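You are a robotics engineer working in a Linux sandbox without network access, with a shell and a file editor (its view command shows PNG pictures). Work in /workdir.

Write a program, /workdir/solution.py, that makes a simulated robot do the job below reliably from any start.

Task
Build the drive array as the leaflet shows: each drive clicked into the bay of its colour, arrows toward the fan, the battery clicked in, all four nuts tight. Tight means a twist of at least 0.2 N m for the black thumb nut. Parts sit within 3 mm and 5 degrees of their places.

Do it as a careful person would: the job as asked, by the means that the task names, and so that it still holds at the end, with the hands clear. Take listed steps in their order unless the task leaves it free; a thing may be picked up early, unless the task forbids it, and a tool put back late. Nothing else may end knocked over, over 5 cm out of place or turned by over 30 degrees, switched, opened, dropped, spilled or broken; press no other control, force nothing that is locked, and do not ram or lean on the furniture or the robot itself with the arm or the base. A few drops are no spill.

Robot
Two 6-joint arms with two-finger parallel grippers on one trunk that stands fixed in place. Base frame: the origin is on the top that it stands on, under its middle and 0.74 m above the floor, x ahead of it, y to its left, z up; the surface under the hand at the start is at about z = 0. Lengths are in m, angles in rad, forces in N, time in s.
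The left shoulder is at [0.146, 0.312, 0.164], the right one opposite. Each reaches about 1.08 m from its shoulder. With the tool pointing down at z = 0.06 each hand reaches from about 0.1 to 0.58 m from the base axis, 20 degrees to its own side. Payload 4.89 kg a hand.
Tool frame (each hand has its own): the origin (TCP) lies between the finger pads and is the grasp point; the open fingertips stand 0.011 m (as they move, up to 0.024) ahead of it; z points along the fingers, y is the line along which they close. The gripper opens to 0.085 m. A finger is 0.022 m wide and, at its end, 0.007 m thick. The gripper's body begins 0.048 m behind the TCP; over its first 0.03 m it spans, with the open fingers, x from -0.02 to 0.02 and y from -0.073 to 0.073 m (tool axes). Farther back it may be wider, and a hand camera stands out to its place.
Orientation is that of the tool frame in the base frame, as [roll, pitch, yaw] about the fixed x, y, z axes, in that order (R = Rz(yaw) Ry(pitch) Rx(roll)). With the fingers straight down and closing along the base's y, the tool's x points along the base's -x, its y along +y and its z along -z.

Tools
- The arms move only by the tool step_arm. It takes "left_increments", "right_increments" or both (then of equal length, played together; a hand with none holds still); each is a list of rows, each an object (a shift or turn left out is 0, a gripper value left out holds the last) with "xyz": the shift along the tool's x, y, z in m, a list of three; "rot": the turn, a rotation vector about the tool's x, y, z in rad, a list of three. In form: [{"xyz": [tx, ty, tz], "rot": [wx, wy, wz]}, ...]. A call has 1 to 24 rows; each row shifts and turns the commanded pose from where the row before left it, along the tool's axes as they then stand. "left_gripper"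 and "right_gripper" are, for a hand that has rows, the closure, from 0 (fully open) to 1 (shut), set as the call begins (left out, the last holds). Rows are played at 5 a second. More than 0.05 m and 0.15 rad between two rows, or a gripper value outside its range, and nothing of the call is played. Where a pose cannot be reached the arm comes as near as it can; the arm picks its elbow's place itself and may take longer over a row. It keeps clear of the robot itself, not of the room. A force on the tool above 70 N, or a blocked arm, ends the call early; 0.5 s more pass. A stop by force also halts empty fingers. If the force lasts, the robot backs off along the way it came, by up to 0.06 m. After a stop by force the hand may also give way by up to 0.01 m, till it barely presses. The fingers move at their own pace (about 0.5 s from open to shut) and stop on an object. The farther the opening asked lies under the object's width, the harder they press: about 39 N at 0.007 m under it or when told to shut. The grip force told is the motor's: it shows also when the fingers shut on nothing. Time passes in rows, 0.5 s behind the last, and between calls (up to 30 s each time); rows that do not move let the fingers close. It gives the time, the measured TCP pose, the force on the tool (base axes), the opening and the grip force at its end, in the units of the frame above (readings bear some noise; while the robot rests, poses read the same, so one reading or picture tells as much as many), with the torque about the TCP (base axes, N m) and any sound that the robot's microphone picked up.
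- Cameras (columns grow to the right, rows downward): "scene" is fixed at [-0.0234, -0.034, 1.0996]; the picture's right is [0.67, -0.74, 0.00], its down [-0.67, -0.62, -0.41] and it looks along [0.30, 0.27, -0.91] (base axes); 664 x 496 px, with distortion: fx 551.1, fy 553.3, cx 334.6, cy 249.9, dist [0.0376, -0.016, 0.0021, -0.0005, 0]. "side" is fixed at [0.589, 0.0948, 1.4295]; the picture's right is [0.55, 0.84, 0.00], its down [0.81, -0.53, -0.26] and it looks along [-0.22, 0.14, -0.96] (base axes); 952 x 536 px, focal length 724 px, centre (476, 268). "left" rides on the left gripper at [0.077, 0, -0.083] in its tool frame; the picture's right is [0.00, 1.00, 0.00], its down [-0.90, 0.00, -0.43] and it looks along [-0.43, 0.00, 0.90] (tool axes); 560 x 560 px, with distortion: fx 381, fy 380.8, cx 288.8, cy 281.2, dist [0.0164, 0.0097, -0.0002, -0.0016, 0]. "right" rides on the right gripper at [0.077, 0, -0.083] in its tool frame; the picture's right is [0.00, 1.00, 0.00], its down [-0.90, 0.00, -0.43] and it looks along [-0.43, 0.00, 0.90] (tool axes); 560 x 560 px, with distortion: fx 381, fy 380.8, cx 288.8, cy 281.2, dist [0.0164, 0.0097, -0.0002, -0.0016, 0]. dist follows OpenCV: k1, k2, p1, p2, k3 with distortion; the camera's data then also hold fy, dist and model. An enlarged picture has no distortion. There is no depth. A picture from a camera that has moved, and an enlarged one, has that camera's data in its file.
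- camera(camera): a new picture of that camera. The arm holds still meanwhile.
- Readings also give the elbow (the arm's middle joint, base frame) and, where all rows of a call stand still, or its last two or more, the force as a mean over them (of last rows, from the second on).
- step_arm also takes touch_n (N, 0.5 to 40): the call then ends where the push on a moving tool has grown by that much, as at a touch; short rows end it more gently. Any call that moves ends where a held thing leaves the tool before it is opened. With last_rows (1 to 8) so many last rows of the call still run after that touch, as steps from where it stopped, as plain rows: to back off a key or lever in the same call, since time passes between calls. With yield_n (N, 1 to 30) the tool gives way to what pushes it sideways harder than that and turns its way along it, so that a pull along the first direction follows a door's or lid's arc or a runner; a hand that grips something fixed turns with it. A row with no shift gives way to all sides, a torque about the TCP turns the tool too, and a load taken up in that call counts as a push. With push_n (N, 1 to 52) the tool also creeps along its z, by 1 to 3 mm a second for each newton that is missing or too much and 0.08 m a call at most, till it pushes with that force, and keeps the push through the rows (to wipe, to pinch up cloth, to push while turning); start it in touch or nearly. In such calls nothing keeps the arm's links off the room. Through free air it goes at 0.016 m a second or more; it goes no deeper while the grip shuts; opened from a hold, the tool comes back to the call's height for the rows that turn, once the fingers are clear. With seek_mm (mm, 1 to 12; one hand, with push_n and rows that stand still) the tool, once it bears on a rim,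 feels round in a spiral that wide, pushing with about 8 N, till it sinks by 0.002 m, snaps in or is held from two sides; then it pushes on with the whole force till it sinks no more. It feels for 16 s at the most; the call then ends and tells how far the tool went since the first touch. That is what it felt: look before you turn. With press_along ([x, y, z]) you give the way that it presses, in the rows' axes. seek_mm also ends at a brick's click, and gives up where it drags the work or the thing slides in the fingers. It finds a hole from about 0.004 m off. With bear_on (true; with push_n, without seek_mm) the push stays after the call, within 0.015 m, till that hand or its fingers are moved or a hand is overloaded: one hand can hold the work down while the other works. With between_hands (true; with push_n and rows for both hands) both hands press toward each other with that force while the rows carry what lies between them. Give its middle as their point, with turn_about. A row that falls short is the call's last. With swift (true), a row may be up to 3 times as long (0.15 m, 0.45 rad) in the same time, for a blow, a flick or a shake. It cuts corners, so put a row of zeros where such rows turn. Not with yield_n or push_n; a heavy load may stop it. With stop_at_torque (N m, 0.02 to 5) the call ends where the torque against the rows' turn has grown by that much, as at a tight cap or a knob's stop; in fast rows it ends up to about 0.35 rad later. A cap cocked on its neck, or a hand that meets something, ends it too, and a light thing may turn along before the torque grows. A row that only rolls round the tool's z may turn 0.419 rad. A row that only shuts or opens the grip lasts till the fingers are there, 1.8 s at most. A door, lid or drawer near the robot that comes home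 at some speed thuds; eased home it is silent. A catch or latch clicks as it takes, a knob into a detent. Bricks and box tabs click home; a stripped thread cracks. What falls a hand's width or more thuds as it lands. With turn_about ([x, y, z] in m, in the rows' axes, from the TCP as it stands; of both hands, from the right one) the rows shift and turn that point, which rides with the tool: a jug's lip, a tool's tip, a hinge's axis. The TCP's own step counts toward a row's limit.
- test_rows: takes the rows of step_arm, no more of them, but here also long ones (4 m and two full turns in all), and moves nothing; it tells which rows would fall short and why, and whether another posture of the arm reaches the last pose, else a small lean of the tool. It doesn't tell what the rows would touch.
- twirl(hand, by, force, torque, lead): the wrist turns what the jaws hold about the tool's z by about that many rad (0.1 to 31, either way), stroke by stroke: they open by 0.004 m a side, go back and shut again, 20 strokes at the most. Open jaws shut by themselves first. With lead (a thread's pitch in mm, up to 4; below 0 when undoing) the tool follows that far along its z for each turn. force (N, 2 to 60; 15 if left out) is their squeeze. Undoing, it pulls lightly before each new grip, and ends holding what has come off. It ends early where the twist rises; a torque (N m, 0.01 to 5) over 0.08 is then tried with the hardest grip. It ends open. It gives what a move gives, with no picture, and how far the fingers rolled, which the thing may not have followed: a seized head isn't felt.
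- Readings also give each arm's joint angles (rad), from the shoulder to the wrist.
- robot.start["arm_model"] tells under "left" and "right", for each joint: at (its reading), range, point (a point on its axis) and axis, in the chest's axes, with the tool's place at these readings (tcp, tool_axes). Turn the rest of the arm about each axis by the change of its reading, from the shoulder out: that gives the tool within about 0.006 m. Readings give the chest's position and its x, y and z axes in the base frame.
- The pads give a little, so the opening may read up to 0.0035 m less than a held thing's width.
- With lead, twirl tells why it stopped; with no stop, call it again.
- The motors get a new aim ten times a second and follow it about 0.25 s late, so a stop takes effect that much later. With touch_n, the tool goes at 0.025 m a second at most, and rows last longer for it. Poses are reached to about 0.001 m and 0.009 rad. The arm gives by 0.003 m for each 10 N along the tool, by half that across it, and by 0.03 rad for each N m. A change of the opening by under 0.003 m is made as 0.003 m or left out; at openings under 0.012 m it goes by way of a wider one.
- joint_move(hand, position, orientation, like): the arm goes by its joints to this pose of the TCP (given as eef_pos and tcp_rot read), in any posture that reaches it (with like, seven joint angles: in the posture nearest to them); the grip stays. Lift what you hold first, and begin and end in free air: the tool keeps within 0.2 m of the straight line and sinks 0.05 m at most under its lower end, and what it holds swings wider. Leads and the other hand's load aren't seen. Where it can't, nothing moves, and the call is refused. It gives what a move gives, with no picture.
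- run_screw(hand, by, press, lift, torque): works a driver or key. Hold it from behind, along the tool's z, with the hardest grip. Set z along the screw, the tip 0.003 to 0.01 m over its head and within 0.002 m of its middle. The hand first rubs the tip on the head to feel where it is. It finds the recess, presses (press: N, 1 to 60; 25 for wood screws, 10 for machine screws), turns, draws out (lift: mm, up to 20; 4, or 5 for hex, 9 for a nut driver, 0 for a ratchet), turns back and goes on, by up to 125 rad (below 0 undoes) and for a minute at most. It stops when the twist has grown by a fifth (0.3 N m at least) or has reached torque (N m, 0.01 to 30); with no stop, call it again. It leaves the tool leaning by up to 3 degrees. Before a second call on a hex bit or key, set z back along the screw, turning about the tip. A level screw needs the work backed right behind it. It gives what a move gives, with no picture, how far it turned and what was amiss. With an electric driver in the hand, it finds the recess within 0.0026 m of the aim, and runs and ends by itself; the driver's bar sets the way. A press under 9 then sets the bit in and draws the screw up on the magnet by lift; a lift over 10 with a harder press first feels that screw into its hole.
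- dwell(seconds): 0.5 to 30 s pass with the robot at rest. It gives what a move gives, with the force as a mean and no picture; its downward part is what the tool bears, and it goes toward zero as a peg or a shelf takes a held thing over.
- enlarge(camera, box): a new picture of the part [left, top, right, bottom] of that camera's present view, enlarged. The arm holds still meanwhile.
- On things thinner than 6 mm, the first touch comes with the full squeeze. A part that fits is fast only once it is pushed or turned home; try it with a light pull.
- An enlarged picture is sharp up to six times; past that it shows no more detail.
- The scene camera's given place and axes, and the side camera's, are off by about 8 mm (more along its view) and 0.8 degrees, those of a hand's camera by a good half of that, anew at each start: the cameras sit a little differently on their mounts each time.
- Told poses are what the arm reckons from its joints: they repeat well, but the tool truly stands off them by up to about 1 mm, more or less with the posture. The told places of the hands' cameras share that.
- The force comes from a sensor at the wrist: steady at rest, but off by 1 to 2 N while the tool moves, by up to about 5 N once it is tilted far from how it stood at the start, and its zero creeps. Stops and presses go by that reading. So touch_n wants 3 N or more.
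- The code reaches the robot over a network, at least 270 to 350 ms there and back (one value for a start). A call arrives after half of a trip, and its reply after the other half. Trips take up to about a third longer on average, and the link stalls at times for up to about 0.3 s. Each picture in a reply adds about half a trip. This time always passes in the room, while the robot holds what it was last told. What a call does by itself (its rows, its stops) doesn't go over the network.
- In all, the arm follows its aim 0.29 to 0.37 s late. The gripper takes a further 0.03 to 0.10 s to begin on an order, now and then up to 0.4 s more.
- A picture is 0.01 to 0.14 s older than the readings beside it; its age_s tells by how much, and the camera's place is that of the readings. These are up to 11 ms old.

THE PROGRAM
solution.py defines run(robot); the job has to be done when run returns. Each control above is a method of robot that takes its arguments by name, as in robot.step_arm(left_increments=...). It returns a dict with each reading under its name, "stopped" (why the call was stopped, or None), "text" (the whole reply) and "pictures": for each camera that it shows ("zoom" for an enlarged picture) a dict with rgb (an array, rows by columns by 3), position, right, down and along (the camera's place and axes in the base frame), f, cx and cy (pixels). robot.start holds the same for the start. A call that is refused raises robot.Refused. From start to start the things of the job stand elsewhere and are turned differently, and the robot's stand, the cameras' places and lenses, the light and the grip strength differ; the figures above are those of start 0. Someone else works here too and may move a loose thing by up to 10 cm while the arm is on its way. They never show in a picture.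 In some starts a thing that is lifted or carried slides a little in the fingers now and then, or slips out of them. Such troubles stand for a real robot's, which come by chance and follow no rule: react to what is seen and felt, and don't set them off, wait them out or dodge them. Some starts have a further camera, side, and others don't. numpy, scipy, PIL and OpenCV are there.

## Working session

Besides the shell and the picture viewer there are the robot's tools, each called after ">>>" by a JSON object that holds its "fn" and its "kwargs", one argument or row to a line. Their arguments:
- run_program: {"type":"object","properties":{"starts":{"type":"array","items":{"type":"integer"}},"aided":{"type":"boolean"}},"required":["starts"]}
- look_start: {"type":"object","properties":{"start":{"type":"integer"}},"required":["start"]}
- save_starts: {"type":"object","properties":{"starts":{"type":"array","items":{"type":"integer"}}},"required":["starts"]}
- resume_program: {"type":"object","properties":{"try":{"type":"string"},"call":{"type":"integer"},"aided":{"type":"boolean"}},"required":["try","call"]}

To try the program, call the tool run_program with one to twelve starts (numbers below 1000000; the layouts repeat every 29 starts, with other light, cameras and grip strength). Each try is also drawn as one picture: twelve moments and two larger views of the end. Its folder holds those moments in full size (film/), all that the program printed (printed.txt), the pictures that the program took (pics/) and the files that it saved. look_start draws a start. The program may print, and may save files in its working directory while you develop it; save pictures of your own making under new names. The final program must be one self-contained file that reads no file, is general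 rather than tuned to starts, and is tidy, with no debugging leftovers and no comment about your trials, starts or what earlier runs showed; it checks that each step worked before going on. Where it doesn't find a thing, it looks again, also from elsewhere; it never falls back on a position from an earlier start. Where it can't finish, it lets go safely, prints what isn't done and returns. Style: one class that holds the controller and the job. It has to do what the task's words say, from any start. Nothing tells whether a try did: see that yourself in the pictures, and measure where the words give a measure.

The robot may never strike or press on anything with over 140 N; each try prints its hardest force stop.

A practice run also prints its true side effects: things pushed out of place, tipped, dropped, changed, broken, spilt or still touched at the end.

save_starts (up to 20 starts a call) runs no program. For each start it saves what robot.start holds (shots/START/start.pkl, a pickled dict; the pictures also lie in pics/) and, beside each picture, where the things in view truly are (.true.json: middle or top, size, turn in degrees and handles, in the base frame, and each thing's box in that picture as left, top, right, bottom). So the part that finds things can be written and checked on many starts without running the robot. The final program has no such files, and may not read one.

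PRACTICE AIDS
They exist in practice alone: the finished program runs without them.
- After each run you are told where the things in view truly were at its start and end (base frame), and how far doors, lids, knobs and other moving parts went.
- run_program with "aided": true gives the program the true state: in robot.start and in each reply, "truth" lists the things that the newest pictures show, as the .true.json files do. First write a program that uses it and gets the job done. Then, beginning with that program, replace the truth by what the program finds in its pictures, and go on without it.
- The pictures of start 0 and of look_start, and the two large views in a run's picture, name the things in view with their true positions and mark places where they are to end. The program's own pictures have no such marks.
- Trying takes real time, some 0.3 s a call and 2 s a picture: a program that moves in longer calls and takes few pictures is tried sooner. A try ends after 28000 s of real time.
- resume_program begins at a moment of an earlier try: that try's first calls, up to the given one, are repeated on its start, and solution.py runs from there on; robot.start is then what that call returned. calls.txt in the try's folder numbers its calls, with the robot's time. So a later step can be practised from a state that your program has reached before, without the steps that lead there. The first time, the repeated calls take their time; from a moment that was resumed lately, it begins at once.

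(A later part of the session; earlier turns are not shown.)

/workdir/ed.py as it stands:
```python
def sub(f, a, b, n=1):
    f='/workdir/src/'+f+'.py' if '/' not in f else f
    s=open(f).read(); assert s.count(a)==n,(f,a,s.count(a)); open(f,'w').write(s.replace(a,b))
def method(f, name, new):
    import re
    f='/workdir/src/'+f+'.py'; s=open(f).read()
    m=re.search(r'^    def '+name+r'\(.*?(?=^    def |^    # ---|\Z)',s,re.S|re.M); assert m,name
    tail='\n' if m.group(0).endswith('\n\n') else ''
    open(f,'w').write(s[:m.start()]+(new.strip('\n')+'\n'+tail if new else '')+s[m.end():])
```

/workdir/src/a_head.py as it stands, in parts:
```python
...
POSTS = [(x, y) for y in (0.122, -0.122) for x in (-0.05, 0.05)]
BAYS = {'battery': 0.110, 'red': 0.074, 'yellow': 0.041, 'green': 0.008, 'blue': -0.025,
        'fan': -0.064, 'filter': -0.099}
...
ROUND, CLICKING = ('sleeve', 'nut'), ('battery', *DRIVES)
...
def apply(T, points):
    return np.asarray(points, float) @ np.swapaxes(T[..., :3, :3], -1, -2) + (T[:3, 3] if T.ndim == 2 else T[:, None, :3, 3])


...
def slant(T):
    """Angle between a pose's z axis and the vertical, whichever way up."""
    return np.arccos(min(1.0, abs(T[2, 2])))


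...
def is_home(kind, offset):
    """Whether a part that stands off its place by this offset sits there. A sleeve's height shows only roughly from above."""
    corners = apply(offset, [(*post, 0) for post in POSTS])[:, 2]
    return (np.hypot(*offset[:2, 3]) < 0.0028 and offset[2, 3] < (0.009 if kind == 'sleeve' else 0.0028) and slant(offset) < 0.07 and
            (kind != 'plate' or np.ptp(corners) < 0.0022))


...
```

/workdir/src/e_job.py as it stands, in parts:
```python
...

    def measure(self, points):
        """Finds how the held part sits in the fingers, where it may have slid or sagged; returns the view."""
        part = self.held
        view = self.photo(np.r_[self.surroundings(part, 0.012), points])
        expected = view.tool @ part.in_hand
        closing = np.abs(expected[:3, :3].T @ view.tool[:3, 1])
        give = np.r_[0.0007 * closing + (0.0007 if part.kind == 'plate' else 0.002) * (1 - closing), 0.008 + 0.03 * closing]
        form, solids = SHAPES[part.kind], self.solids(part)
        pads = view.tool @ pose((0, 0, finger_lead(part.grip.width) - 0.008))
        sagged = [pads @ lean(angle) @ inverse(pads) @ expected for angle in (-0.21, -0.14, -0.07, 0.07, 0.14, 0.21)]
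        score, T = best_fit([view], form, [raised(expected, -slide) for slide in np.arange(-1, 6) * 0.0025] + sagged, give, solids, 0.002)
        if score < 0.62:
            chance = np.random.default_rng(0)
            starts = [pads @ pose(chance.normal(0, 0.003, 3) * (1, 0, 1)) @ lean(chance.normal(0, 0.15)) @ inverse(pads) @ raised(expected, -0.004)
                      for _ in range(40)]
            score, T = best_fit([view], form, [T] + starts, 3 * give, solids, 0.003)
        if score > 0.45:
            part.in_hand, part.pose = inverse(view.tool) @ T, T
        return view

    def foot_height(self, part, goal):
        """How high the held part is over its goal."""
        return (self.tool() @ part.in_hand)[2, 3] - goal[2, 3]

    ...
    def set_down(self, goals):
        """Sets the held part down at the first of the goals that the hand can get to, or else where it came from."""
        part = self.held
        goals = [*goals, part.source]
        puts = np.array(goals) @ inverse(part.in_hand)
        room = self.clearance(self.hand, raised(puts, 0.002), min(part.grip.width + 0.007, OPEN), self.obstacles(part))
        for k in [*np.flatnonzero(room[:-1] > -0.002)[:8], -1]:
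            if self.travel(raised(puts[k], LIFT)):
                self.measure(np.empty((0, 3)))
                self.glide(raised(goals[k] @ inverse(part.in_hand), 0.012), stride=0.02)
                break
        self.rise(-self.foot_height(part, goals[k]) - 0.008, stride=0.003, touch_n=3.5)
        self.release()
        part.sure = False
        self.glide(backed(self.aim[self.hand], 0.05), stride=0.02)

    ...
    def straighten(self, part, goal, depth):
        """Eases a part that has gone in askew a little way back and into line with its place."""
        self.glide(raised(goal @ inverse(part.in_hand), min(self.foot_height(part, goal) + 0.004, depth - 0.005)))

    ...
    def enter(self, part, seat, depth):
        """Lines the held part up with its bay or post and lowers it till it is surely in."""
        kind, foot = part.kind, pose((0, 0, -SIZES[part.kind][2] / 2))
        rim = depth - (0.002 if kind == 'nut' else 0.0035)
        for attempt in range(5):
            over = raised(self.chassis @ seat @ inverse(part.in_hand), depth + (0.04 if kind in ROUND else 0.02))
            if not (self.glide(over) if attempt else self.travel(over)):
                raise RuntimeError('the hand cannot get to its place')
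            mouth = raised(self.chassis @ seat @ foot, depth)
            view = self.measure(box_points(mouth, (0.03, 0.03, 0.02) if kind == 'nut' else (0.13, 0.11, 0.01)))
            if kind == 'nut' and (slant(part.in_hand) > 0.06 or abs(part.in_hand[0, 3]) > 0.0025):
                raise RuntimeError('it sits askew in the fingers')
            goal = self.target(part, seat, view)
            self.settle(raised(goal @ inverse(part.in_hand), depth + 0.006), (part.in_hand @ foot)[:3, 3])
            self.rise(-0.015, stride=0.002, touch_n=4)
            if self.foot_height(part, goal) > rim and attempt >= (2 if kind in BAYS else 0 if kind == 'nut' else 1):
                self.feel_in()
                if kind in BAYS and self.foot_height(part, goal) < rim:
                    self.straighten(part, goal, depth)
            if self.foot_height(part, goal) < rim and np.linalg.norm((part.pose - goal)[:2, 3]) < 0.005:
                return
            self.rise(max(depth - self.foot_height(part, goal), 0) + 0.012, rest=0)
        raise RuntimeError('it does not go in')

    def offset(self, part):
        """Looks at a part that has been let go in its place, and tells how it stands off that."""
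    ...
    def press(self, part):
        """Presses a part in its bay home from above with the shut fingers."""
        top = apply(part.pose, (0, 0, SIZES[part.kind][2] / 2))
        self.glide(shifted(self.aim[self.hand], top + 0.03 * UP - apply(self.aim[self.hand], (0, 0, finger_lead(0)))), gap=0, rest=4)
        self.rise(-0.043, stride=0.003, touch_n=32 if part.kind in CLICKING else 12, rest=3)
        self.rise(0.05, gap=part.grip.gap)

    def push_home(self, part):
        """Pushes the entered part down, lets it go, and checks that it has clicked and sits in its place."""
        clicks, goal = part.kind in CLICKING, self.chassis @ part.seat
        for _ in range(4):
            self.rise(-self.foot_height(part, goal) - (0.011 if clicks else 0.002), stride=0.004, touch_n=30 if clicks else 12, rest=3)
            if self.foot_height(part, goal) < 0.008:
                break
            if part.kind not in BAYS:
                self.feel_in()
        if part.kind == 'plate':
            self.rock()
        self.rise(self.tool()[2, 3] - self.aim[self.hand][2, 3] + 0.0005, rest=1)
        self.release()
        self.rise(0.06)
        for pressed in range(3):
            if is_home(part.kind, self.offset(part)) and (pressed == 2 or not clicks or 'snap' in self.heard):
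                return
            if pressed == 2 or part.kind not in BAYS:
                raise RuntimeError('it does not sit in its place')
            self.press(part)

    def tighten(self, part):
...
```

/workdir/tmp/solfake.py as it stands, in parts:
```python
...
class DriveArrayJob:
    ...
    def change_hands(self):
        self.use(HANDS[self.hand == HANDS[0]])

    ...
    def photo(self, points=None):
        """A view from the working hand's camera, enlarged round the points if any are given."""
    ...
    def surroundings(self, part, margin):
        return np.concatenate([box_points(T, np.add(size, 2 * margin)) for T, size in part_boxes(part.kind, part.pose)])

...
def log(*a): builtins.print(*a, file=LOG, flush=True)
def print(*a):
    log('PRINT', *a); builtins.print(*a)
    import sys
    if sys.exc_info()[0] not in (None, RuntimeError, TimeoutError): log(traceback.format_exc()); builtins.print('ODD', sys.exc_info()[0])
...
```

View /workdir/v/ps.png

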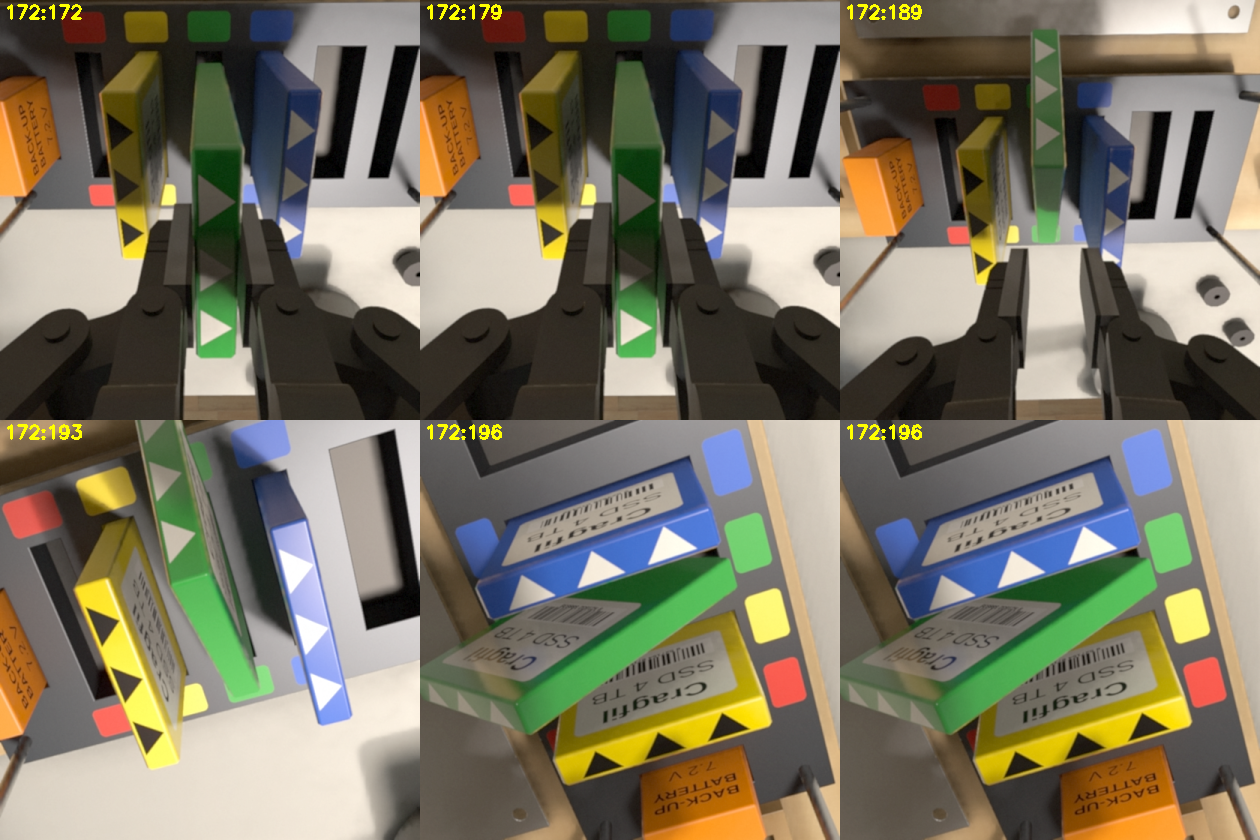

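```bash
cd /workdir; cat > t46.py <<'E'
import glob,re,numpy as np,collections
C=collections.defaultdict(collections.Counter); out=[]
for f in sorted(glob.glob('runs/0[12][2345]_start*/log.txt')+glob.glob('runs/021_start*/log.txt')):
    T=open(f).read()
    for blk in T.split('===== install ')[1:]:
        k=blk.split()[0]; blk=blk.split('=====')[0]
        n=blk.count('pic enter'); s=blk.count('seek_mm')
        if n and 'slipped' not in blk:
            kk='drive' if k in ('red','green','blue','yellow') else k
            C[kk][(n,s)]+=1
            if n>1 and kk not in ('nut','sleeve'):
                out.append((f.split('/')[1],k,n,s,re.findall(r'since the first touch: (\[.*?\])',blk),re.findall(r'INHAND (.*) moved',blk)[:n], re.findall(r'grip (.*?) take',blk)[:1], 'PRINT' in blk))
for k,c in C.items(): print(k,sorted(c.items()))
for o in out: print(*o)
E
python t46.py
```

```text
battery [((1, 0), 42), ((2, 0), 10), ((3, 0), 1), ((3, 1), 6)]
drive [((1, 0), 182), ((2, 0), 27), ((3, 0), 10), ((3, 1), 22)]
fan [((1, 0), 55), ((2, 0), 3), ((3, 1), 1)]
filter [((1, 0), 54), ((2, 0), 4), ((3, 0), 1)]
sleeve [((1, 0), 126), ((1, 1), 110), ((2, 0), 2), ((2, 1), 18), ((2, 2), 2)]
plate [((1, 0), 70), ((2, 0), 3), ((2, 3), 1)]
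nut [((1, 0), 158), ((1, 1), 63)]
013_start29 battery 3 0 [] ['[-0.4 0.2 38.5] y179.8 t179.7', '[-0.3 0.2 38.4] y179.7 t179.7', '[-0.3 0.2 38.3] y179.7 t179.8'] ['[-0.0 0.0 37.3] y0.0 t0.0'] False
013_start29 red 2 0 [] ['[-14.6 0.2 51.4] y179.9 t158.0', '[-14.6 0.2 51.4] y179.9 t158.0'] ['[5.1 0.0 52.5] y0.0 t22.0'] False
013_start33 battery 3 1 ['[-0.0004, 0.0006, -0.0167]'] ['[0.2 -0.8 37.2] y-0.2 t179.6', '[0.3 -0.7 37.0] y-0.4 t179.4', '[0.2 -0.7 37.2] y-0.4 t179.4'] ['[0.0 -0.0 37.3] y180.0 t0.0'] False
013_start33 fan 2 0 [] ['[0.7 0.7 50.0] y-179.6 t179.8', '[0.9 0.7 49.7] y-179.6 t179.5'] ['[-0.0 0.0 50.1] y0.0 t0.0'] False
013_start34 battery 3 1 ['[0.0004, 0.0009, -0.0071]'] ['[-0.3 -0.5 38.7] y179.8 t179.1', '[-0.5 -0.5 38.8] y179.8 t178.8', '[-0.5 -0.5 38.8] y179.7 t178.7'] ['[-0.0 0.0 37.3] y0.0 t0.0'] False
013_start34 yellow 2 0 [] ['[0.0 -0.4 54.2] y179.9 t179.4', '[-0.1 -0.5 54.4] y179.9 t179.3'] ['[-0.0 0.0 53.5] y0.0 t0.0'] False
013_start34 blue 2 0 [] ['[-6.0 -0.3 53.5] y179.6 t171.9', '[-6.2 -0.3 53.8] y179.6 t171.9'] ['[1.9 0.0 53.4] y0.0 t8.0'] False
013_start34 red 2 0 [] ['[-15.7 -0.0 51.0] y-180.0 t158.0', '[-15.7 -0.1 50.9] y179.9 t158.0'] ['[5.1 0.0 52.5] y0.0 t22.0'] False
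013_start34 green 2 0 [] ['[-20.5 -0.3 48.5] y180.0 t149.8', '[-21.0 -0.5 48.9] y179.9 t149.6'] ['[6.7 0.0 51.7] y0.0 t30.0'] False
013_start35 battery 2 0 [] ['[0.0 0.2 45.4] y-180.0 t179.5', '[0.0 0.3 45.4] y180.0 t179.5'] ['[-0.0 0.0 37.3] y0.0 t0.0'] False
013_start35 blue 2 0 [] ['[0.8 -1.3 59.5] y179.9 t179.7', '[0.7 -1.4 59.7] y-180.0 t179.7'] ['[-0.0 0.0 53.5] y0.0 t0.0'] False
013_start35 red 3 1 ['[0.0008, 0.0009, -0.0233]'] ['[-0.7 -1.3 53.4] y-0.1 t179.1', '[-0.8 -1.3 53.4] y-0.1 t179.1', '[-0.8 -1.3 53.4] y-0.0 t179.2'] ['[0.0 -0.0 53.5] y180.0 t0.0'] False
013_start35 green 3 1 ['[0.0008, 0.0013, -0.0234]'] ['[-1.6 -1.3 53.1] y-0.1 t179.6', '[-2.0 -1.4 53.5] y-0.1 t179.7', '[-1.7 -1.4 53.2] y-0.1 t179.7'] ['[0.0 -0.0 53.5] y180.0 t0.0'] False
013_start38 battery 2 0 [] ['[0.6 -0.1 36.8] y-180.0 t179.4', '[0.6 -0.1 36.8] y180.0 t179.2'] ['[-0.0 0.0 37.3] y0.0 t0.0'] False
013_start38 yellow 2 0 [] ['[-7.7 -0.6 66.2] y179.9 t173.1', '[-7.5 -0.6 66.1] y179.9 t173.2'] ['[1.9 0.0 53.4] y0.0 t8.0'] False
013_start38 green 3 1 ['[-0.0005, 0.0, -0.0235]'] ['[-0.9 0.5 60.6] y-0.1 t179.8', '[-1.0 0.6 60.7] y-0.2 t179.8', '[-1.0 0.6 60.6] y-0.2 t179.8'] ['[0.0 -0.0 53.5] y180.0 t0.0'] False
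013_start38 fan 2 0 [] ['[0.2 0.6 49.8] y-179.9 t179.5', '[0.2 0.6 49.8] y-179.9 t179.5'] ['[-0.0 0.0 50.1] y0.0 t0.0'] False
013_start38 plate 2 0 [] ['[-1.6 0.9 43.0] y-90.2 t179.2', '[-1.8 0.7 42.9] y-90.3 t178.7'] ['[-0.0 -0.0 42.9] y90.0 t0.0'] False
013_start42 filter 3 0 [] ['[0.0 -0.4 55.1] y180.0 t179.2', '[0.0 -0.5 54.9] y-180.0 t179.1', '[-0.1 -0.6 55.1] y-179.9 t179.1'] ['[-0.0 0.0 54.5] y0.0 t0.0'] False
013_start44 blue 3 1 ['[-0.003, 0.0041, -0.0001]'] ['[-1.4 -0.4 54.6] y0.0 t179.8', '[-1.5 -0.4 54.7] y0.1 t179.8', '[-1.5 -0.4 54.7] y0.1 t179.9'] ['[0.0 -0.0 53.5] y180.0 t0.0'] False
013_start44 red 3 1 ['[0.0013, 0.0013, -0.0001]'] ['[-1.7 -0.5 54.6] y0.0 t179.3', '[-1.9 -0.6 54.9] y0.2 t179.4', '[-1.7 -0.6 54.4] y0.2 t179.2'] ['[0.0 -0.0 53.5] y180.0 t0.0'] False
013_start44 green 3 0 [] ['[-1.4 -0.6 53.7] y0.1 t179.3', '[-1.1 -0.6 53.4] y0.2 t179.3', '[-1.1 -0.5 53.4] y0.2 t179.2'] ['[0.0 -0.0 53.5] y180.0 t0.0'] False
013_start49 filter 2 0 [] ['[-1.9 0.7 57.3] y179.9 t179.8', '[-1.8 0.7 57.2] y179.9 t179.8'] ['[-0.0 0.0 54.5] y0.0 t0.0'] False
015_start65 blue 2 0 [] ['[0.8 -0.1 66.7] y179.9 t179.4', '[1.0 -0.1 66.6] y179.9 t179.3'] ['[-0.0 0.0 53.5] y0.0 t0.0'] False
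015_start65 red 2 0 [] ['[0.0 0.4 53.2] y0.1 t179.9', '[-0.1 0.4 53.4] y0.1 t179.8'] ['[0.0 -0.0 53.5] y180.0 t0.0'] False
015_start66 green 3 0 [] ['[-0.7 -0.1 53.9] y0.0 t179.4', '[-0.7 -0.1 54.0] y-0.0 t179.4', '[-0.8 -0.1 54.0] y-0.0 t179.4'] ['[0.0 -0.0 53.5] y180.0 t0.0'] False
015_start69 battery 2 0 [] ['[0.3 -0.2 38.1] y179.9 t179.2', '[0.3 -0.2 38.1] y179.9 t179.2'] ['[-0.0 0.0 37.3] y0.0 t0.0'] False
015_start70 red 2 0 [] ['[-0.1 -0.5 53.4] y0.1 t178.9', '[-0.1 -0.6 53.5] y-0.0 t178.9'] ['[0.0 -0.0 53.5] y180.0 t0.0'] False
015_start72 yellow 3 0 [] ['[-5.6 0.3 53.1] y-180.0 t172.5', '[-5.6 0.4 53.1] y-179.9 t172.5', '[-5.7 0.3 53.1] y-179.9 t172.5'] ['[1.9 0.0 53.4] y0.0 t8.0'] False
015_start74 red 3 1 ['[0.0007, -0.0018, -0.0002]'] ['[1.5 -0.1 52.9] y0.0 t179.7', '[1.6 -0.0 52.8] y0.1 t179.8', '[1.7 -0.0 52.6] y0.1 t179.8'] ['[0.0 -0.0 53.5] y180.0 t0.0'] False
015_start75 filter 2 0 [] ['[0.9 -0.0 55.3] y179.9 t179.5', '[0.7 -0.1 55.7] y179.9 t179.4'] ['[-0.0 0.0 54.5] y0.0 t0.0'] False
015_start79 yellow 2 0 [] ['[-0.3 -0.3 53.7] y-180.0 t179.4', '[-0.2 -0.3 53.6] y180.0 t179.5'] ['[-0.0 0.0 53.5] y0.0 t0.0'] False
015_start79 green 3 1 ['[0.0017, 0.002, -0.0245]'] ['[-28.7 -0.2 63.2] y179.4 t151.0', '[-29.2 -0.2 63.8] y179.1 t150.9', '[-29.3 -0.2 63.8] y179.0 t150.8'] ['[6.7 0.0 51.7] y0.0 t30.0'] False
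015_start81 green 3 0 [] ['[1.5 -0.4 52.7] y0.1 t179.8', '[1.7 -0.6 52.5] y0.4 t179.9', '[1.5 -0.6 52.9] y0.1 t179.9'] ['[0.0 -0.0 53.5] y180.0 t0.0'] False
021_start102 green 3 0 [] ['[-5.0 -0.3 53.4] y-0.0 t171.6', '[-4.9 -0.4 53.3] y0.0 t171.6', '[-4.9 -0.5 53.4] y-0.0 t171.6'] ['[-1.9 0.0 53.4] y180.0 t8.0'] False
021_start110 green 2 0 [] ['[-0.1 -0.1 53.5] y-0.0 t179.6', '[-0.1 -0.2 53.4] y-0.1 t179.6'] ['[0.0 -0.0 53.5] y180.0 t0.0'] False
021_start111 battery 2 0 [] ['[0.4 -0.5 38.1] y179.9 t179.4', '[0.6 -0.6 38.0] y180.0 t179.9'] ['[-0.0 0.0 37.3] y0.0 t0.0'] False
021_start111 green 3 0 [] ['[-0.9 -1.3 53.7] y-0.1 t179.9', '[-0.9 -1.2 53.7] y-0.1 t179.9', '[-0.9 -1.3 53.7] y-0.1 t179.9'] ['[0.0 -0.0 53.5] y180.0 t0.0'] False
021_start111 red 2 0 [] ['[-1.0 -1.0 52.8] y-0.1 t179.5', '[-1.1 -1.1 52.8] y-0.1 t179.5'] ['[0.0 -0.0 53.5] y180.0 t0.0'] False
021_start113 battery 2 0 [] ['[-1.1 -0.2 37.1] y-179.9 t179.6', '[-1.0 -0.3 37.1] y-179.9 t179.4'] ['[-0.0 0.0 37.3] y0.0 t0.0'] False
021_start115 battery 2 0 [] ['[-0.1 0.2 36.8] y0.1 t179.9', '[-0.2 0.2 36.9] y0.1 t179.9'] ['[0.0 -0.0 37.3] y180.0 t0.0'] False
021_start115 yellow 2 0 [] ['[-6.0 0.0 53.6] y-179.9 t171.6', '[-6.1 -0.0 53.8] y-179.8 t171.6'] ['[1.9 0.0 53.4] y0.0 t8.0'] False
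021_start115 blue 2 0 [] ['[-0.0 -0.2 54.2] y180.0 t179.3', '[-0.2 -0.3 54.5] y180.0 t179.3'] ['[-0.0 0.0 53.5] y0.0 t0.0'] False
021_start117 green 2 0 [] ['[1.1 0.0 60.2] y-0.0 t179.9', '[1.1 0.0 60.3] y-0.0 t179.9'] ['[0.0 -0.0 53.5] y180.0 t0.0'] False
021_start125 green 2 0 [] ['[0.7 -0.4 54.0] y-0.0 t179.6', '[0.8 -0.5 53.9] y0.0 t179.7'] ['[0.0 -0.0 53.5] y180.0 t0.0'] False
021_start125 red 3 1 ['[0.0002, 0.0007, -0.0232]'] ['[1.4 -0.7 53.1] y-0.0 t179.7', '[1.3 -0.7 53.3] y0.0 t179.7', '[1.3 -0.7 53.3] y-0.0 t179.7'] ['[0.0 -0.0 53.5] y180.0 t0.0'] False
021_start95 blue 2 0 [] ['[0.5 -0.7 53.2] y179.9 t179.8', '[0.3 -0.8 53.5] y179.9 t179.7'] ['[-0.0 0.0 53.5] y0.0 t0.0'] False
021_start95 red 2 0 [] ['[0.9 -0.6 53.3] y-0.0 t179.8', '[1.0 -0.7 53.2] y-0.1 t180.0'] ['[0.0 -0.0 53.5] y180.0 t0.0'] False
021_start95 fan 3 1 ['[0.0006, 0.0, -0.0004]'] ['[0.5 -0.8 52.6] y-0.1 t180.0', '[0.5 -0.9 52.8] y-0.1 t179.9', '[0.4 -0.9 52.8] y-0.1 t179.9'] ['[0.0 -0.0 50.1] y180.0 t0.0'] False
021_start95 filter 2 0 [] ['[0.5 -0.5 59.2] y-0.3 t179.6', '[0.6 -0.6 58.9] y-0.1 t179.5'] ['[0.0 -0.0 54.5] y180.0 t0.0'] False
021_start97 red 3 1 ['[0.0013, -0.0016, -0.0001]'] ['[-15.1 -0.3 50.3] y179.9 t157.6', '[-15.2 -0.4 50.3] y179.9 t157.6', '[-15.2 -0.4 50.3] y180.0 t157.5'] ['[5.1 0.0 52.5] y0.0 t22.0'] False
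022_start113 green 3 1 ['[-0.004, 0.0016, 0.0]'] ['[-20.3 -0.4 48.0] y179.7 t149.5', '[-20.4 -0.4 48.0] y179.7 t149.4', '[-20.1 -0.4 47.9] y179.8 t149.5'] ['[6.7 0.0 51.7] y0.0 t30.0'] False
022_start113 red 3 1 ['[0.0011, 0.0004, -0.0002]'] ['[-15.0 -0.3 50.8] y179.8 t157.9', '[-15.1 -0.4 50.9] y179.8 t157.9', '[-14.7 -0.4 50.8] y179.8 t158.2'] ['[5.1 0.0 52.5] y0.0 t22.0'] False
022_start115 battery 2 0 [] ['[0.4 -0.0 50.9] y0.1 t179.8', '[-1.4 -0.0 57.1] y0.1 t179.6'] ['[0.0 -0.0 37.3] y180.0 t0.0'] False
022_start117 red 3 1 ['[0.0012, -0.0018, -0.0002]'] ['[1.1 -0.1 54.0] y-0.0 t179.2', '[1.2 -0.1 53.8] y-0.0 t179.2', '[1.2 -0.1 53.9] y-0.0 t179.2'] ['[0.0 -0.0 53.5] y180.0 t0.0'] False
022_start121 battery 2 0 [] ['[0.9 0.7 36.5] y180.0 t179.4', '[1.1 0.9 36.4] y179.9 t179.5'] ['[-0.0 0.0 37.3] y0.0 t0.0'] False
022_start124 battery 2 0 [] ['[0.6 -0.0 37.0] y-0.0 t179.5', '[0.6 -0.0 37.1] y-0.0 t179.4'] ['[0.0 -0.0 37.3] y180.0 t0.0'] False
022_start125 yellow 2 0 [] ['[-5.5 0.5 53.1] y-179.8 t171.8', '[-5.4 0.5 52.9] y-179.8 t171.8'] ['[1.9 0.0 53.4] y0.0 t8.0'] False
022_start125 green 3 0 [] ['[1.3 -0.6 54.0] y-0.1 t180.0', '[1.3 -0.6 54.0] y-0.1 t179.9', '[1.3 -0.6 54.0] y-0.1 t179.9'] ['[0.0 -0.0 53.5] y180.0 t0.0'] False
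022_start125 red 3 1 ['[0.0018, 0.0006, -0.0004]'] ['[1.0 -0.4 53.9] y-0.1 t179.6', '[1.0 -0.4 53.9] y-0.1 t179.7', '[1.0 -0.5 53.8] y-0.0 t179.7'] ['[0.0 -0.0 53.5] y180.0 t0.0'] False
022_start125 plate 2 0 [] ['[-0.2 -0.6 43.1] y-90.1 t179.6', '[-0.3 -0.6 43.0] y-90.0 t179.3'] ['[-0.0 -0.0 42.9] y90.0 t0.0'] False
022_start140 green 3 0 [] ['[0.1 0.8 53.9] y0.1 t179.4', '[0.2 0.8 53.7] y-0.1 t179.5', '[0.0 0.7 54.1] y-0.2 t179.5'] ['[0.0 -0.0 53.5] y180.0 t0.0'] False
022_start140 plate 2 0 [] ['[0.4 0.6 43.1] y-90.1 t179.0', '[0.4 0.5 43.4] y-90.1 t179.1'] ['[-0.0 -0.0 42.9] y90.0 t0.0'] False
022_start142 blue 2 0 [] ['[-6.8 -0.3 54.3] y179.9 t171.5', '[-6.7 -0.4 54.2] y179.9 t171.4'] ['[1.9 0.0 53.4] y0.0 t8.0'] False
022_start142 green 2 0 [] ['[-20.2 -0.2 49.5] y179.9 t149.8', '[-20.2 -0.3 49.6] y179.9 t149.9'] ['[6.7 0.0 51.7] y0.0 t30.0'] False
024_start146 green 3 0 [] ['[0.9 0.8 53.4] y-0.0 t179.5', '[0.8 0.9 53.6] y-0.2 t179.5', '[0.8 0.8 53.6] y-0.2 t179.5'] ['[0.0 -0.0 53.5] y180.0 t0.0'] False
024_start147 blue 2 0 [] ['[-0.9 0.2 54.1] y-180.0 t179.4', '[-1.0 0.2 54.2] y180.0 t179.5'] ['[-0.0 0.0 53.5] y0.0 t0.0'] False
024_start147 red 3 1 ['[0.0013, 0.0006, -0.0003]'] ['[-0.8 -0.2 54.1] y-0.1 t179.6', '[-0.8 -0.1 53.8] y-0.1 t179.7', '[-0.8 -0.1 53.9] y-0.0 t179.7'] ['[0.0 -0.0 53.5] y180.0 t0.0'] False
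024_start148 battery 2 0 [] ['[0.7 0.0 37.8] y0.0 t179.5', '[0.2 0.0 38.6] y0.1 t178.9'] ['[0.0 -0.0 37.3] y180.0 t0.0'] False
024_start149 battery 3 1 ['[-0.0003, -0.0004, -0.0077]'] ['[0.3 -1.0 36.6] y-0.2 t178.8', '[0.5 -1.0 36.3] y-0.1 t178.8', '[0.6 -1.0 36.2] y-0.0 t178.7'] ['[0.0 -0.0 37.3] y180.0 t0.0'] False
024_start149 green 3 1 ['[-0.0004, 0.0003, -0.0239]'] ['[-2.8 -0.0 53.6] y0.2 t179.3', '[-2.8 -0.1 53.6] y0.2 t179.4', '[-2.8 -0.2 53.7] y0.2 t179.4'] ['[0.0 -0.0 53.5] y180.0 t0.0'] False
024_start150 battery 3 1 ['[-0.0003, 0.0006, -0.0167]'] ['[-1.6 -1.7 37.7] y179.9 t179.1', '[-1.5 -1.8 37.5] y180.0 t179.1', '[-1.5 -1.8 37.4] y180.0 t179.1'] ['[-0.0 0.0 37.3] y0.0 t0.0'] False
024_start150 red 3 1 ['[-0.0016, 0.0035, 0.0]'] ['[-14.7 -1.3 51.3] y180.0 t157.6', '[-14.6 -1.3 51.3] y180.0 t157.7', '[-14.1 -1.3 51.0] y179.9 t158.0'] ['[5.1 0.0 52.5] y0.0 t22.0'] False
024_start150 plate 2 3 ['[-0.0006, 0.0005, -0.0055]', '[0.0001, -0.001, -0.0019]', '[-0.0016, 0.002, -0.0076]'] ['[0.1 -1.8 43.0] y89.9 t179.8', '[1.6 -1.8 42.7] y89.9 t179.5'] ['[0.0 0.0 42.9] y-90.0 t0.0'] True
024_start151 red 2 0 [] ['[0.8 0.4 53.1] y0.0 t179.5', '[0.6 0.4 53.4] y-0.0 t179.4'] ['[0.0 -0.0 53.5] y180.0 t0.0'] False
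024_start151 fan 2 0 [] ['[-0.7 0.1 48.9] y0.0 t179.8', '[-0.7 0.1 49.1] y0.0 t179.8'] ['[0.0 -0.0 50.1] y180.0 t0.0'] False
024_start153 green 3 0 [] ['[0.6 -0.5 53.7] y-0.2 t179.8', '[0.4 -0.5 53.8] y-0.2 t179.7', '[0.5 -0.5 53.8] y-0.1 t179.7'] ['[0.0 -0.0 53.5] y180.0 t0.0'] False
024_start153 red 3 1 ['[0.0001, -0.0008, -0.0007]'] ['[2.4 -0.5 53.3] y-0.0 t179.8', '[2.4 -0.5 53.3] y0.0 t179.8', '[2.6 -0.6 53.1] y-0.0 t179.9'] ['[0.0 -0.0 53.5] y180.0 t0.0'] False
024_start160 battery 3 1 ['[-0.0006, 0.0009, -0.0176]'] ['[-0.5 -0.9 45.2] y179.8 t178.9', '[-0.4 -0.9 45.1] y179.7 t178.9', '[-0.3 -0.9 44.9] y179.8 t179.1'] ['[-0.0 0.0 37.3] y0.0 t0.0'] False
024_start160 blue 3 1 ['[0.0014, -0.0017, -0.0005]'] ['[-0.0 0.1 56.0] y0.0 t179.4', '[-0.1 0.1 56.0] y-0.1 t179.4', '[0.1 0.1 55.8] y-0.1 t179.4'] ['[0.0 -0.0 53.5] y180.0 t0.0'] False
024_start160 green 2 0 [] ['[-7.5 0.2 52.4] y0.1 t171.9', '[-7.3 0.2 52.2] y-0.0 t171.8'] ['[-1.9 0.0 53.4] y180.0 t8.0'] False
024_start169 green 3 1 ['[0.0013, 0.0007, -0.0001]'] ['[0.9 -0.0 53.6] y0.0 t179.5', '[0.8 -0.0 53.7] y-0.0 t179.5', '[0.8 -0.0 53.7] y-0.0 t179.5'] ['[0.0 -0.0 53.5] y180.0 t0.0'] False
024_start169 red 3 1 ['[0.0006, -0.0009, -0.0244]'] ['[1.5 -0.0 52.6] y0.1 t179.3', '[1.5 -0.0 52.6] y0.1 t179.3', '[1.5 -0.1 52.5] y0.0 t179.3'] ['[0.0 -0.0 53.5] y180.0 t0.0'] False
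024_start171 battery 3 1 ['[0.0001, 0.0003, -0.0071]'] ['[0.4 1.0 36.0] y-179.9 t179.3', '[-0.3 1.1 36.9] y-180.0 t179.8', '[-0.1 1.2 36.6] y180.0 t179.9'] ['[-0.0 0.0 37.3] y0.0 t0.0'] False
024_start171 green 2 0 [] ['[-20.1 0.9 47.6] y179.9 t149.3', '[-19.5 0.9 47.4] y179.8 t149.8'] ['[6.7 0.0 51.7] y0.0 t30.0'] False
024_start172 blue 2 0 [] ['[0.2 0.1 53.8] y-180.0 t179.6', '[0.2 0.0 53.8] y-179.9 t179.6'] ['[-0.0 0.0 53.5] y0.0 t0.0'] False
024_start172 green 3 1 ['[-0.0007, -0.0008, -0.004]'] ['[0.6 -0.1 54.4] y0.1 t179.3', '[0.9 -0.1 54.2] y0.1 t179.3', '[0.8 -0.1 54.2] y0.1 t179.3'] ['[0.0 -0.0 53.5] y180.0 t0.0'] True
024_start172 red 3 1 ['[0.0026, -0.001, -0.0006]'] ['[1.6 0.0 53.3] y0.2 t180.0', '[1.7 -0.0 53.3] y0.2 t180.0', '[1.7 -0.1 53.3] y0.3 t179.9'] ['[0.0 -0.0 53.5] y180.0 t0.0'] False
024_start172 filter 2 0 [] ['[1.4 0.2 54.9] y-179.9 t178.9', '[1.4 0.1 54.9] y-179.9 t178.9'] ['[-0.0 0.0 54.5] y0.0 t0.0'] False
```

```bash
cd /workdir; cat > e9.py <<'E'
from ed import *
sub('a_head','''    """Whether a part that stands off its place by this offset sits there. A sleeve's height shows only roughly from above."""
    corners = apply(offset, [(*post, 0) for post in POSTS])[:, 2]
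    return (np.hypot(*offset[:2, 3]) < 0.0028 and offset[2, 3] < (0.009 if kind == 'sleeve' else 0.0028) and slant(offset) < 0.07 and
            (kind != 'plate' or np.ptp(corners) < 0.0022))
''','''    """Whether a part that is seen off its place by this offset sits there. Heights show only roughly from above."""
    height = max(apply(offset, (*post, 0))[2] for post in POSTS) if kind == 'plate' else offset[2, 3]
    limit = 0.009 if kind == 'sleeve' else 0.0038 if kind in ('nut', *CLICKING) else 0.003
    return np.hypot(*offset[:2, 3]) < 0.004 and height < limit and slant(offset) < 0.07
''')
sub('e_job','''        for pressed in range(3):
            if is_home(part.kind, self.offset(part)) and (pressed == 2 or not clicks or 'snap' in self.heard):
                return
            if pressed == 2 or part.kind not in BAYS:
                raise RuntimeError('it does not sit in its place')
            self.press(part)
''','''        for look in range(3):
            if is_home(part.kind, self.offset(part)) and (look == 2 or not clicks or 'snap' in self.heard):
                return
            if part.kind in BAYS and look < 2:
                self.press(part)
            elif part.kind == 'plate' and look < 1:
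                self.change_hands()
            else:
                raise RuntimeError('it does not sit in its place')
''')
sub('e_job','''        """Eases a part that has gone in askew a little way back and into line with its place."""
''','''        """Eases a part that has gone in askew a little way back and into line with its place."""
''')
sub('e_job','''                if kind in BAYS and self.foot_height(part, goal) < rim:
                    self.straighten(part, goal, depth)
''','''                if kind in BAYS and self.foot_height(part, goal) < rim:
                    self.measure()
                    self.straighten(part, goal, depth)
''')
sub('e_job','''    def measure(self, points):
        """Finds how the held part sits in the fingers, where it may have slid or sagged; returns the view."""
        part = self.held
        view = self.photo(np.r_[self.surroundings(part, 0.012), points])
''','''    def measure(self, *points):
        """Finds how the held part sits in the fingers, where it may have slid or sagged; returns a view that takes in the points."""
        part = self.held
        view = self.photo(np.concatenate([self.surroundings(part, 0.012), *points]))
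''')
sub('e_job','self.measure(np.empty((0, 3)))','self.measure()')
E
python e9.py; grep -n "measure" src/*.py | grep -v dev_resume | cut -c1-170; cat fk.sh build.sh; grep -n -A12 "seek_mm" runs/013_start44/log.txt | head -60 | cut -c1-220
```

```text
src/dev_log.py:48:        if name == 'measure': log('INHAND', ftp(self.held.in_hand), 'moved', fmt((self.held.in_hand - inverse(self.held.grip.pose))[:3, 3], 1000))
src/dev_log.py:56:for n in 'drag prepare calibrate survey find_chassis sightings inspect look_again install turn_up recover choose take measure set_down target enter offs
src/dev_log.py:60:    if STACK and STACK[-1].split()[0] in ('take', 'measure', 'target', 'offset', 'track_chassis'):
src/e_job.py:37:    def measure(self, *points):
src/e_job.py:73:                self.measure()
src/e_job.py:151:            view = self.measure(box_points(mouth, (0.03, 0.03, 0.02) if kind == 'nut' else (0.13, 0.11, 0.01)))
src/e_job.py:160:                    self.measure()
cd /workdir; export OMP_NUM_THREADS=1
cp solution.py tmp/solfake.py
echo "$@" | tr ' ' '\n' | xargs -P2 -I{} sh -c 'python fake.py {} 2>&1 | tail -12; grep -hE "FEWVIEWS|CALVIEWS|NUTVIEWS|== turn_up" tmp/f{}/log.txt | cut -c1-45 | tr "\n" ";"; echo'
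cd /workdir/src
case $1 in
 dev) (cat a_head.py b_vision.py b2_shapes.py b3_search.py c_motion.py d_look.py e_job.py; echo; echo "CHECK = ${CHECK:-0}"; cat dev_log.py $2 $3) > ../solution.py;;
 *) cat a_head.py b_vision.py b2_shapes.py b3_search.py c_motion.py d_look.py e_job.py f_run.py > ../solution.py;;
esac
cd ..; python -m py_compile solution.py; wc -l solution.py
162:155 step R 273s [227.5 118.2 127.6] [-1.2 -1.0 1.3] F [-0.3 -1.3 6.0] g13.2 push_n=9 seek_mm=3 the right tool went since the first touch: [-0.003, 0.0041, -0.0001]
163-156 step R 274s [229.6 115.7 127.7] [0.6 0.3 1.2] F [1.2 -2.7 1.6] g13.2  
164-157 step R 276s [229.9 115.4 126.5] [0.4 0.3 0.9] F [-3.0 -10.0 29.8] g13.2 touch_n=30 heard: snap | stopped in row 7 (right hand): TOUCH
165-158 step R 278s [229.9 115.4 126.5] [0.4 0.3 0.9] F [-0.2 0.3 -2.2] g13.2  
166-159 step R 280s [230.0 115.5 126.7] [0.4 0.3 0.9] F [-0.5 -0.4 0.1] g20.0 c=0.76 
167-160 step R 281s [230.4 114.4 186.8] [0.4 0.3 0.9] F [-0.1 -0.6 0.6] g20.0  
168-161 pic push_home blue/offset blue [64, 91, 490, 516]
169-  fit track_chassis chassis 0.86 [229.3 140.0 45.7] y-0.0 t0.0 from first start [0.0 0.4 0.7]
170-  fit offset blue blue 0.83 [231.0 114.7 73.8] y0.5 t1.0 from first start [1.7 -0.2 2.8]
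171-OFFSET [1.7 -0.2 2.8] y0.5 t1.0
172-===== install red [241.1 399.6 62.2] y-0.3 t0.4
173-WAY right cost 0.27 gap 25 grip [0.0 -0.0 53.5] y180.0 t0.0 take [240.8 399.5 115.7] y179.7 t0.4 put [229.3 214.0 124.5] y180.0 t0.0
174-165 step R 286s [235.9 400.2 167.5] [0.2 -0.1 0.4] F [0.1 0.3 0.7] g25.1 c=0.71 
--
211:190 step R 343s [231.4 215.7 127.6] [-0.4 -0.5 0.0] F [-1.4 0.0 6.7] g12.7 push_n=9 seek_mm=3 the right tool went since the first touch: [0.0013, 0.0013, -0.0001]
212-191 step R 344s [230.9 213.6 127.8] [0.4 -0.9 0.1] F [-4.2 2.0 3.1] g12.7  
213-192 step R 347s [229.8 214.6 126.4] [0.1 -1.1 0.0] F [-10.1 -2.5 28.6] g12.7 touch_n=30 heard: snap
214-193 step R 348s [229.8 214.5 126.4] [0.1 -1.1 0.0] F [-5.4 4.5 4.4] g12.7  
215-194 step R 350s [229.7 214.6 126.4] [0.1 -1.2 0.0] F [0.1 0.3 0.2] g20.0 c=0.76 
216-195 step R 352s [230.9 212.7 183.7] [0.1 -1.2 0.0] F [-0.0 -0.5 0.8] g20.0  
217-196 pic push_home red/offset red [56, 95, 490, 529]
218-  fit track_chassis chassis 0.80 [229.3 139.6 45.8] y-0.1 t0.2 from first start [0.1 -0.2 0.8]
219-  fit offset red red 0.86 [229.6 213.7 72.0] y-0.1 t0.3 from first start [0.1 0.1 1.0]
220-OFFSET [0.1 0.1 1.0] y0.1 t0.3
221-===== install green [241.4 440.1 62.1] y-0.3 t0.9
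222-WAY right cost 0.25 gap 25 grip [0.0 -0.0 53.5] y180.0 t0.0 take [240.9 439.4 115.6] y179.7 t0.9 put [229.3 147.6 124.5] y179.9 t0.0
223-200 step R 357s [242.0 438.2 164.5] [1.2 -1.3 -0.5] F [0.4 0.2 0.8] g25.1 c=0.71 
--
404:336 step R 612s [178.4 17.2 143.9] [-0.3 0.3 -135.2] F [-0.5 3.4 1.4] g15.9 push_n=9 seek_mm=3 
405-337 step R 614s [178.8 17.6 133.6] [-0.3 0.2 -135.2] F [-2.1 1.6 8.3] g15.9 touch_n=12 
406-338 step R 615s [178.8 17.6 133.6] [-0.3 0.2 -135.2] F [-1.4 3.3 1.0] g15.9  
407-339 step R 617s [178.8 16.4 133.4] [-0.3 0.2 -135.2] F [0.0 0.3 0.8] g22.7 c=0.73 
408-340 step R 619s [178.4 16.6 193.7] [-0.3 0.2 -135.2] F [-0.4 -0.2 1.2] g22.7  
409-341 pic push_home sleeve/offset sleeve [92, 117, 470, 495]
410-  fit track_chassis chassis 0.80 [229.4 139.3 46.4] y-0.2 t0.2 from first start [-0.5 -0.3 1.4]
411-  fit offset sleeve sleeve 0.75 [178.6 16.7 90.2] y44.8 t0.5 from first start [-0.4 -0.8 2.2]
412-OFFSET [-0.8 -0.3 2.2] y0.0 t0.5
413-===== install sleeve [261.1 -49.9 53.6] y2.2 t0.3
414-WAY right cost 0.12 gap 28 grip [-0.0 0.0 44.4] y0.0 t0.0 take [261.1 -50.1 98.1] y69.7 t0.3 put [279.0 17.2 132.4] y89.8 t0.0
415-345 step R 625s [261.1 -50.3 147.8] [0.0 -0.2 -110.3] F [0.8 0.0 0.5] g27.5 c=0.67 
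416-346 pic take sleeve [203, 204, 366, 367]
--
432:357 step R 654s [278.8 16.4 143.7] [0.3 0.3 -90.0] F [-0.0 0.2 2.1] g14.9 push_n=9 seek_mm=3 the right tool went since the first touch: [-0.0006, -0.0008, -0.0803]
433-358 step R 657s [278.9 16.7 134.0] [0.2 0.2 -90.0] F [-1.3 -1.0 10.6] g14.9 touch_n=12 
434-359 step R 658s [278.8 16.7 134.7] [0.3 0.3 -90.0] F [-0.1 0.3 0.3] g14.9  
435-360 step R 660s [278.8 16.7 134.8] [0.3 0.3 -90.0] F [0.1 0.6 0.6] g22.7 c=0.73 
436-361 step R 662s [278.6 16.7 194.5] [0.3 0.3 -90.0] F [-0.0 0.2 1.0] g22.7  
437-362 pic push_home sleeve/offset sleeve [88, 114, 473, 499]
438-  fit track_chassis chassis 0.80 [229.4 139.0 46.2] y0.1 t0.2 from first start [-0.1 -0.5 1.2]
439-  fit offset sleeve sleeve 0.72 [279.7 17.2 89.3] y90.1 t0.3 from first start [0.2 0.2 1.3]
440-OFFSET [0.2 -0.2 1.3] y0.0 t0.3
441-===== install plate [379.0 139.7 13.5] y-0.0 t0.2
442-WAY right cost 0.05 gap 28 grip [-0.0 -0.0 42.9] y90.0 t0.0 take [378.9 139.6 56.5] y90.0 t0.2 put [229.4 139.0 175.4] y90.1 t0.0
443-366 step R 666s [228.8 139.9 324.8] [-0.2 -0.1 -90.1] F [-0.0 0.4 1.2] g85.3 c=0.0 
444-367 pic  [87, 0, 467, 379]
--
579:485 step R 1042s [178.2 17.4 167.4] [-0.2 -0.7 -134.9] F [-0.1 1.1 6.9] g26.7 push_n=9 seek_mm=3 the right tool went since the first touch: [-0.0007, -0.0009, -0.0043] | stopped in row 3 (right hand): it sank and bea
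580-486 twir R 1108s [178.7 17.8 163.5] [0.2 0.0 84.9] F [0.6 0.0 -0.3] g40.5 by=25 lead=1.0 torque=0.3 fingers rolled: 18.151 | strokes: 7
581-487 step R 1109s [178.3 17.8 184.2] [0.2 0.0 84.9] F [0.1 -0.1 -0.6] g40.5 c=0.53 
582-488 pic tighten nut/offset nut [164, 213, 411, 460]
```

```bash
cd /workdir; bash build.sh dev; timeout 560 bash fk.sh 4 24 2>&1 | cut -c1-200
```

```text
1793 solution.py
24 The drive array is built.
24 clock 829 calls 239 pics 88 cpu 35
CALVIEWS 7;CALVIEWS 7;NUTVIEWS 3;NUTVIEWS 3;NUTVIEWS 3;NUTVIEWS 3;
4 The drive array is built.
4 clock 936 calls 270 pics 101 cpu 58
CALVIEWS 7;CALVIEWS 7;===== turn_up fan [392.0 -304.0 31.0] y-107.0;NUTVIEWS 3;NUTVIEWS 3;NUTVIEWS 3;===== turn_up nut [113.0 -40.0 8.0] y0.0 t0.0;NUTVIEWS 3;NUTVIEWS 3;
```

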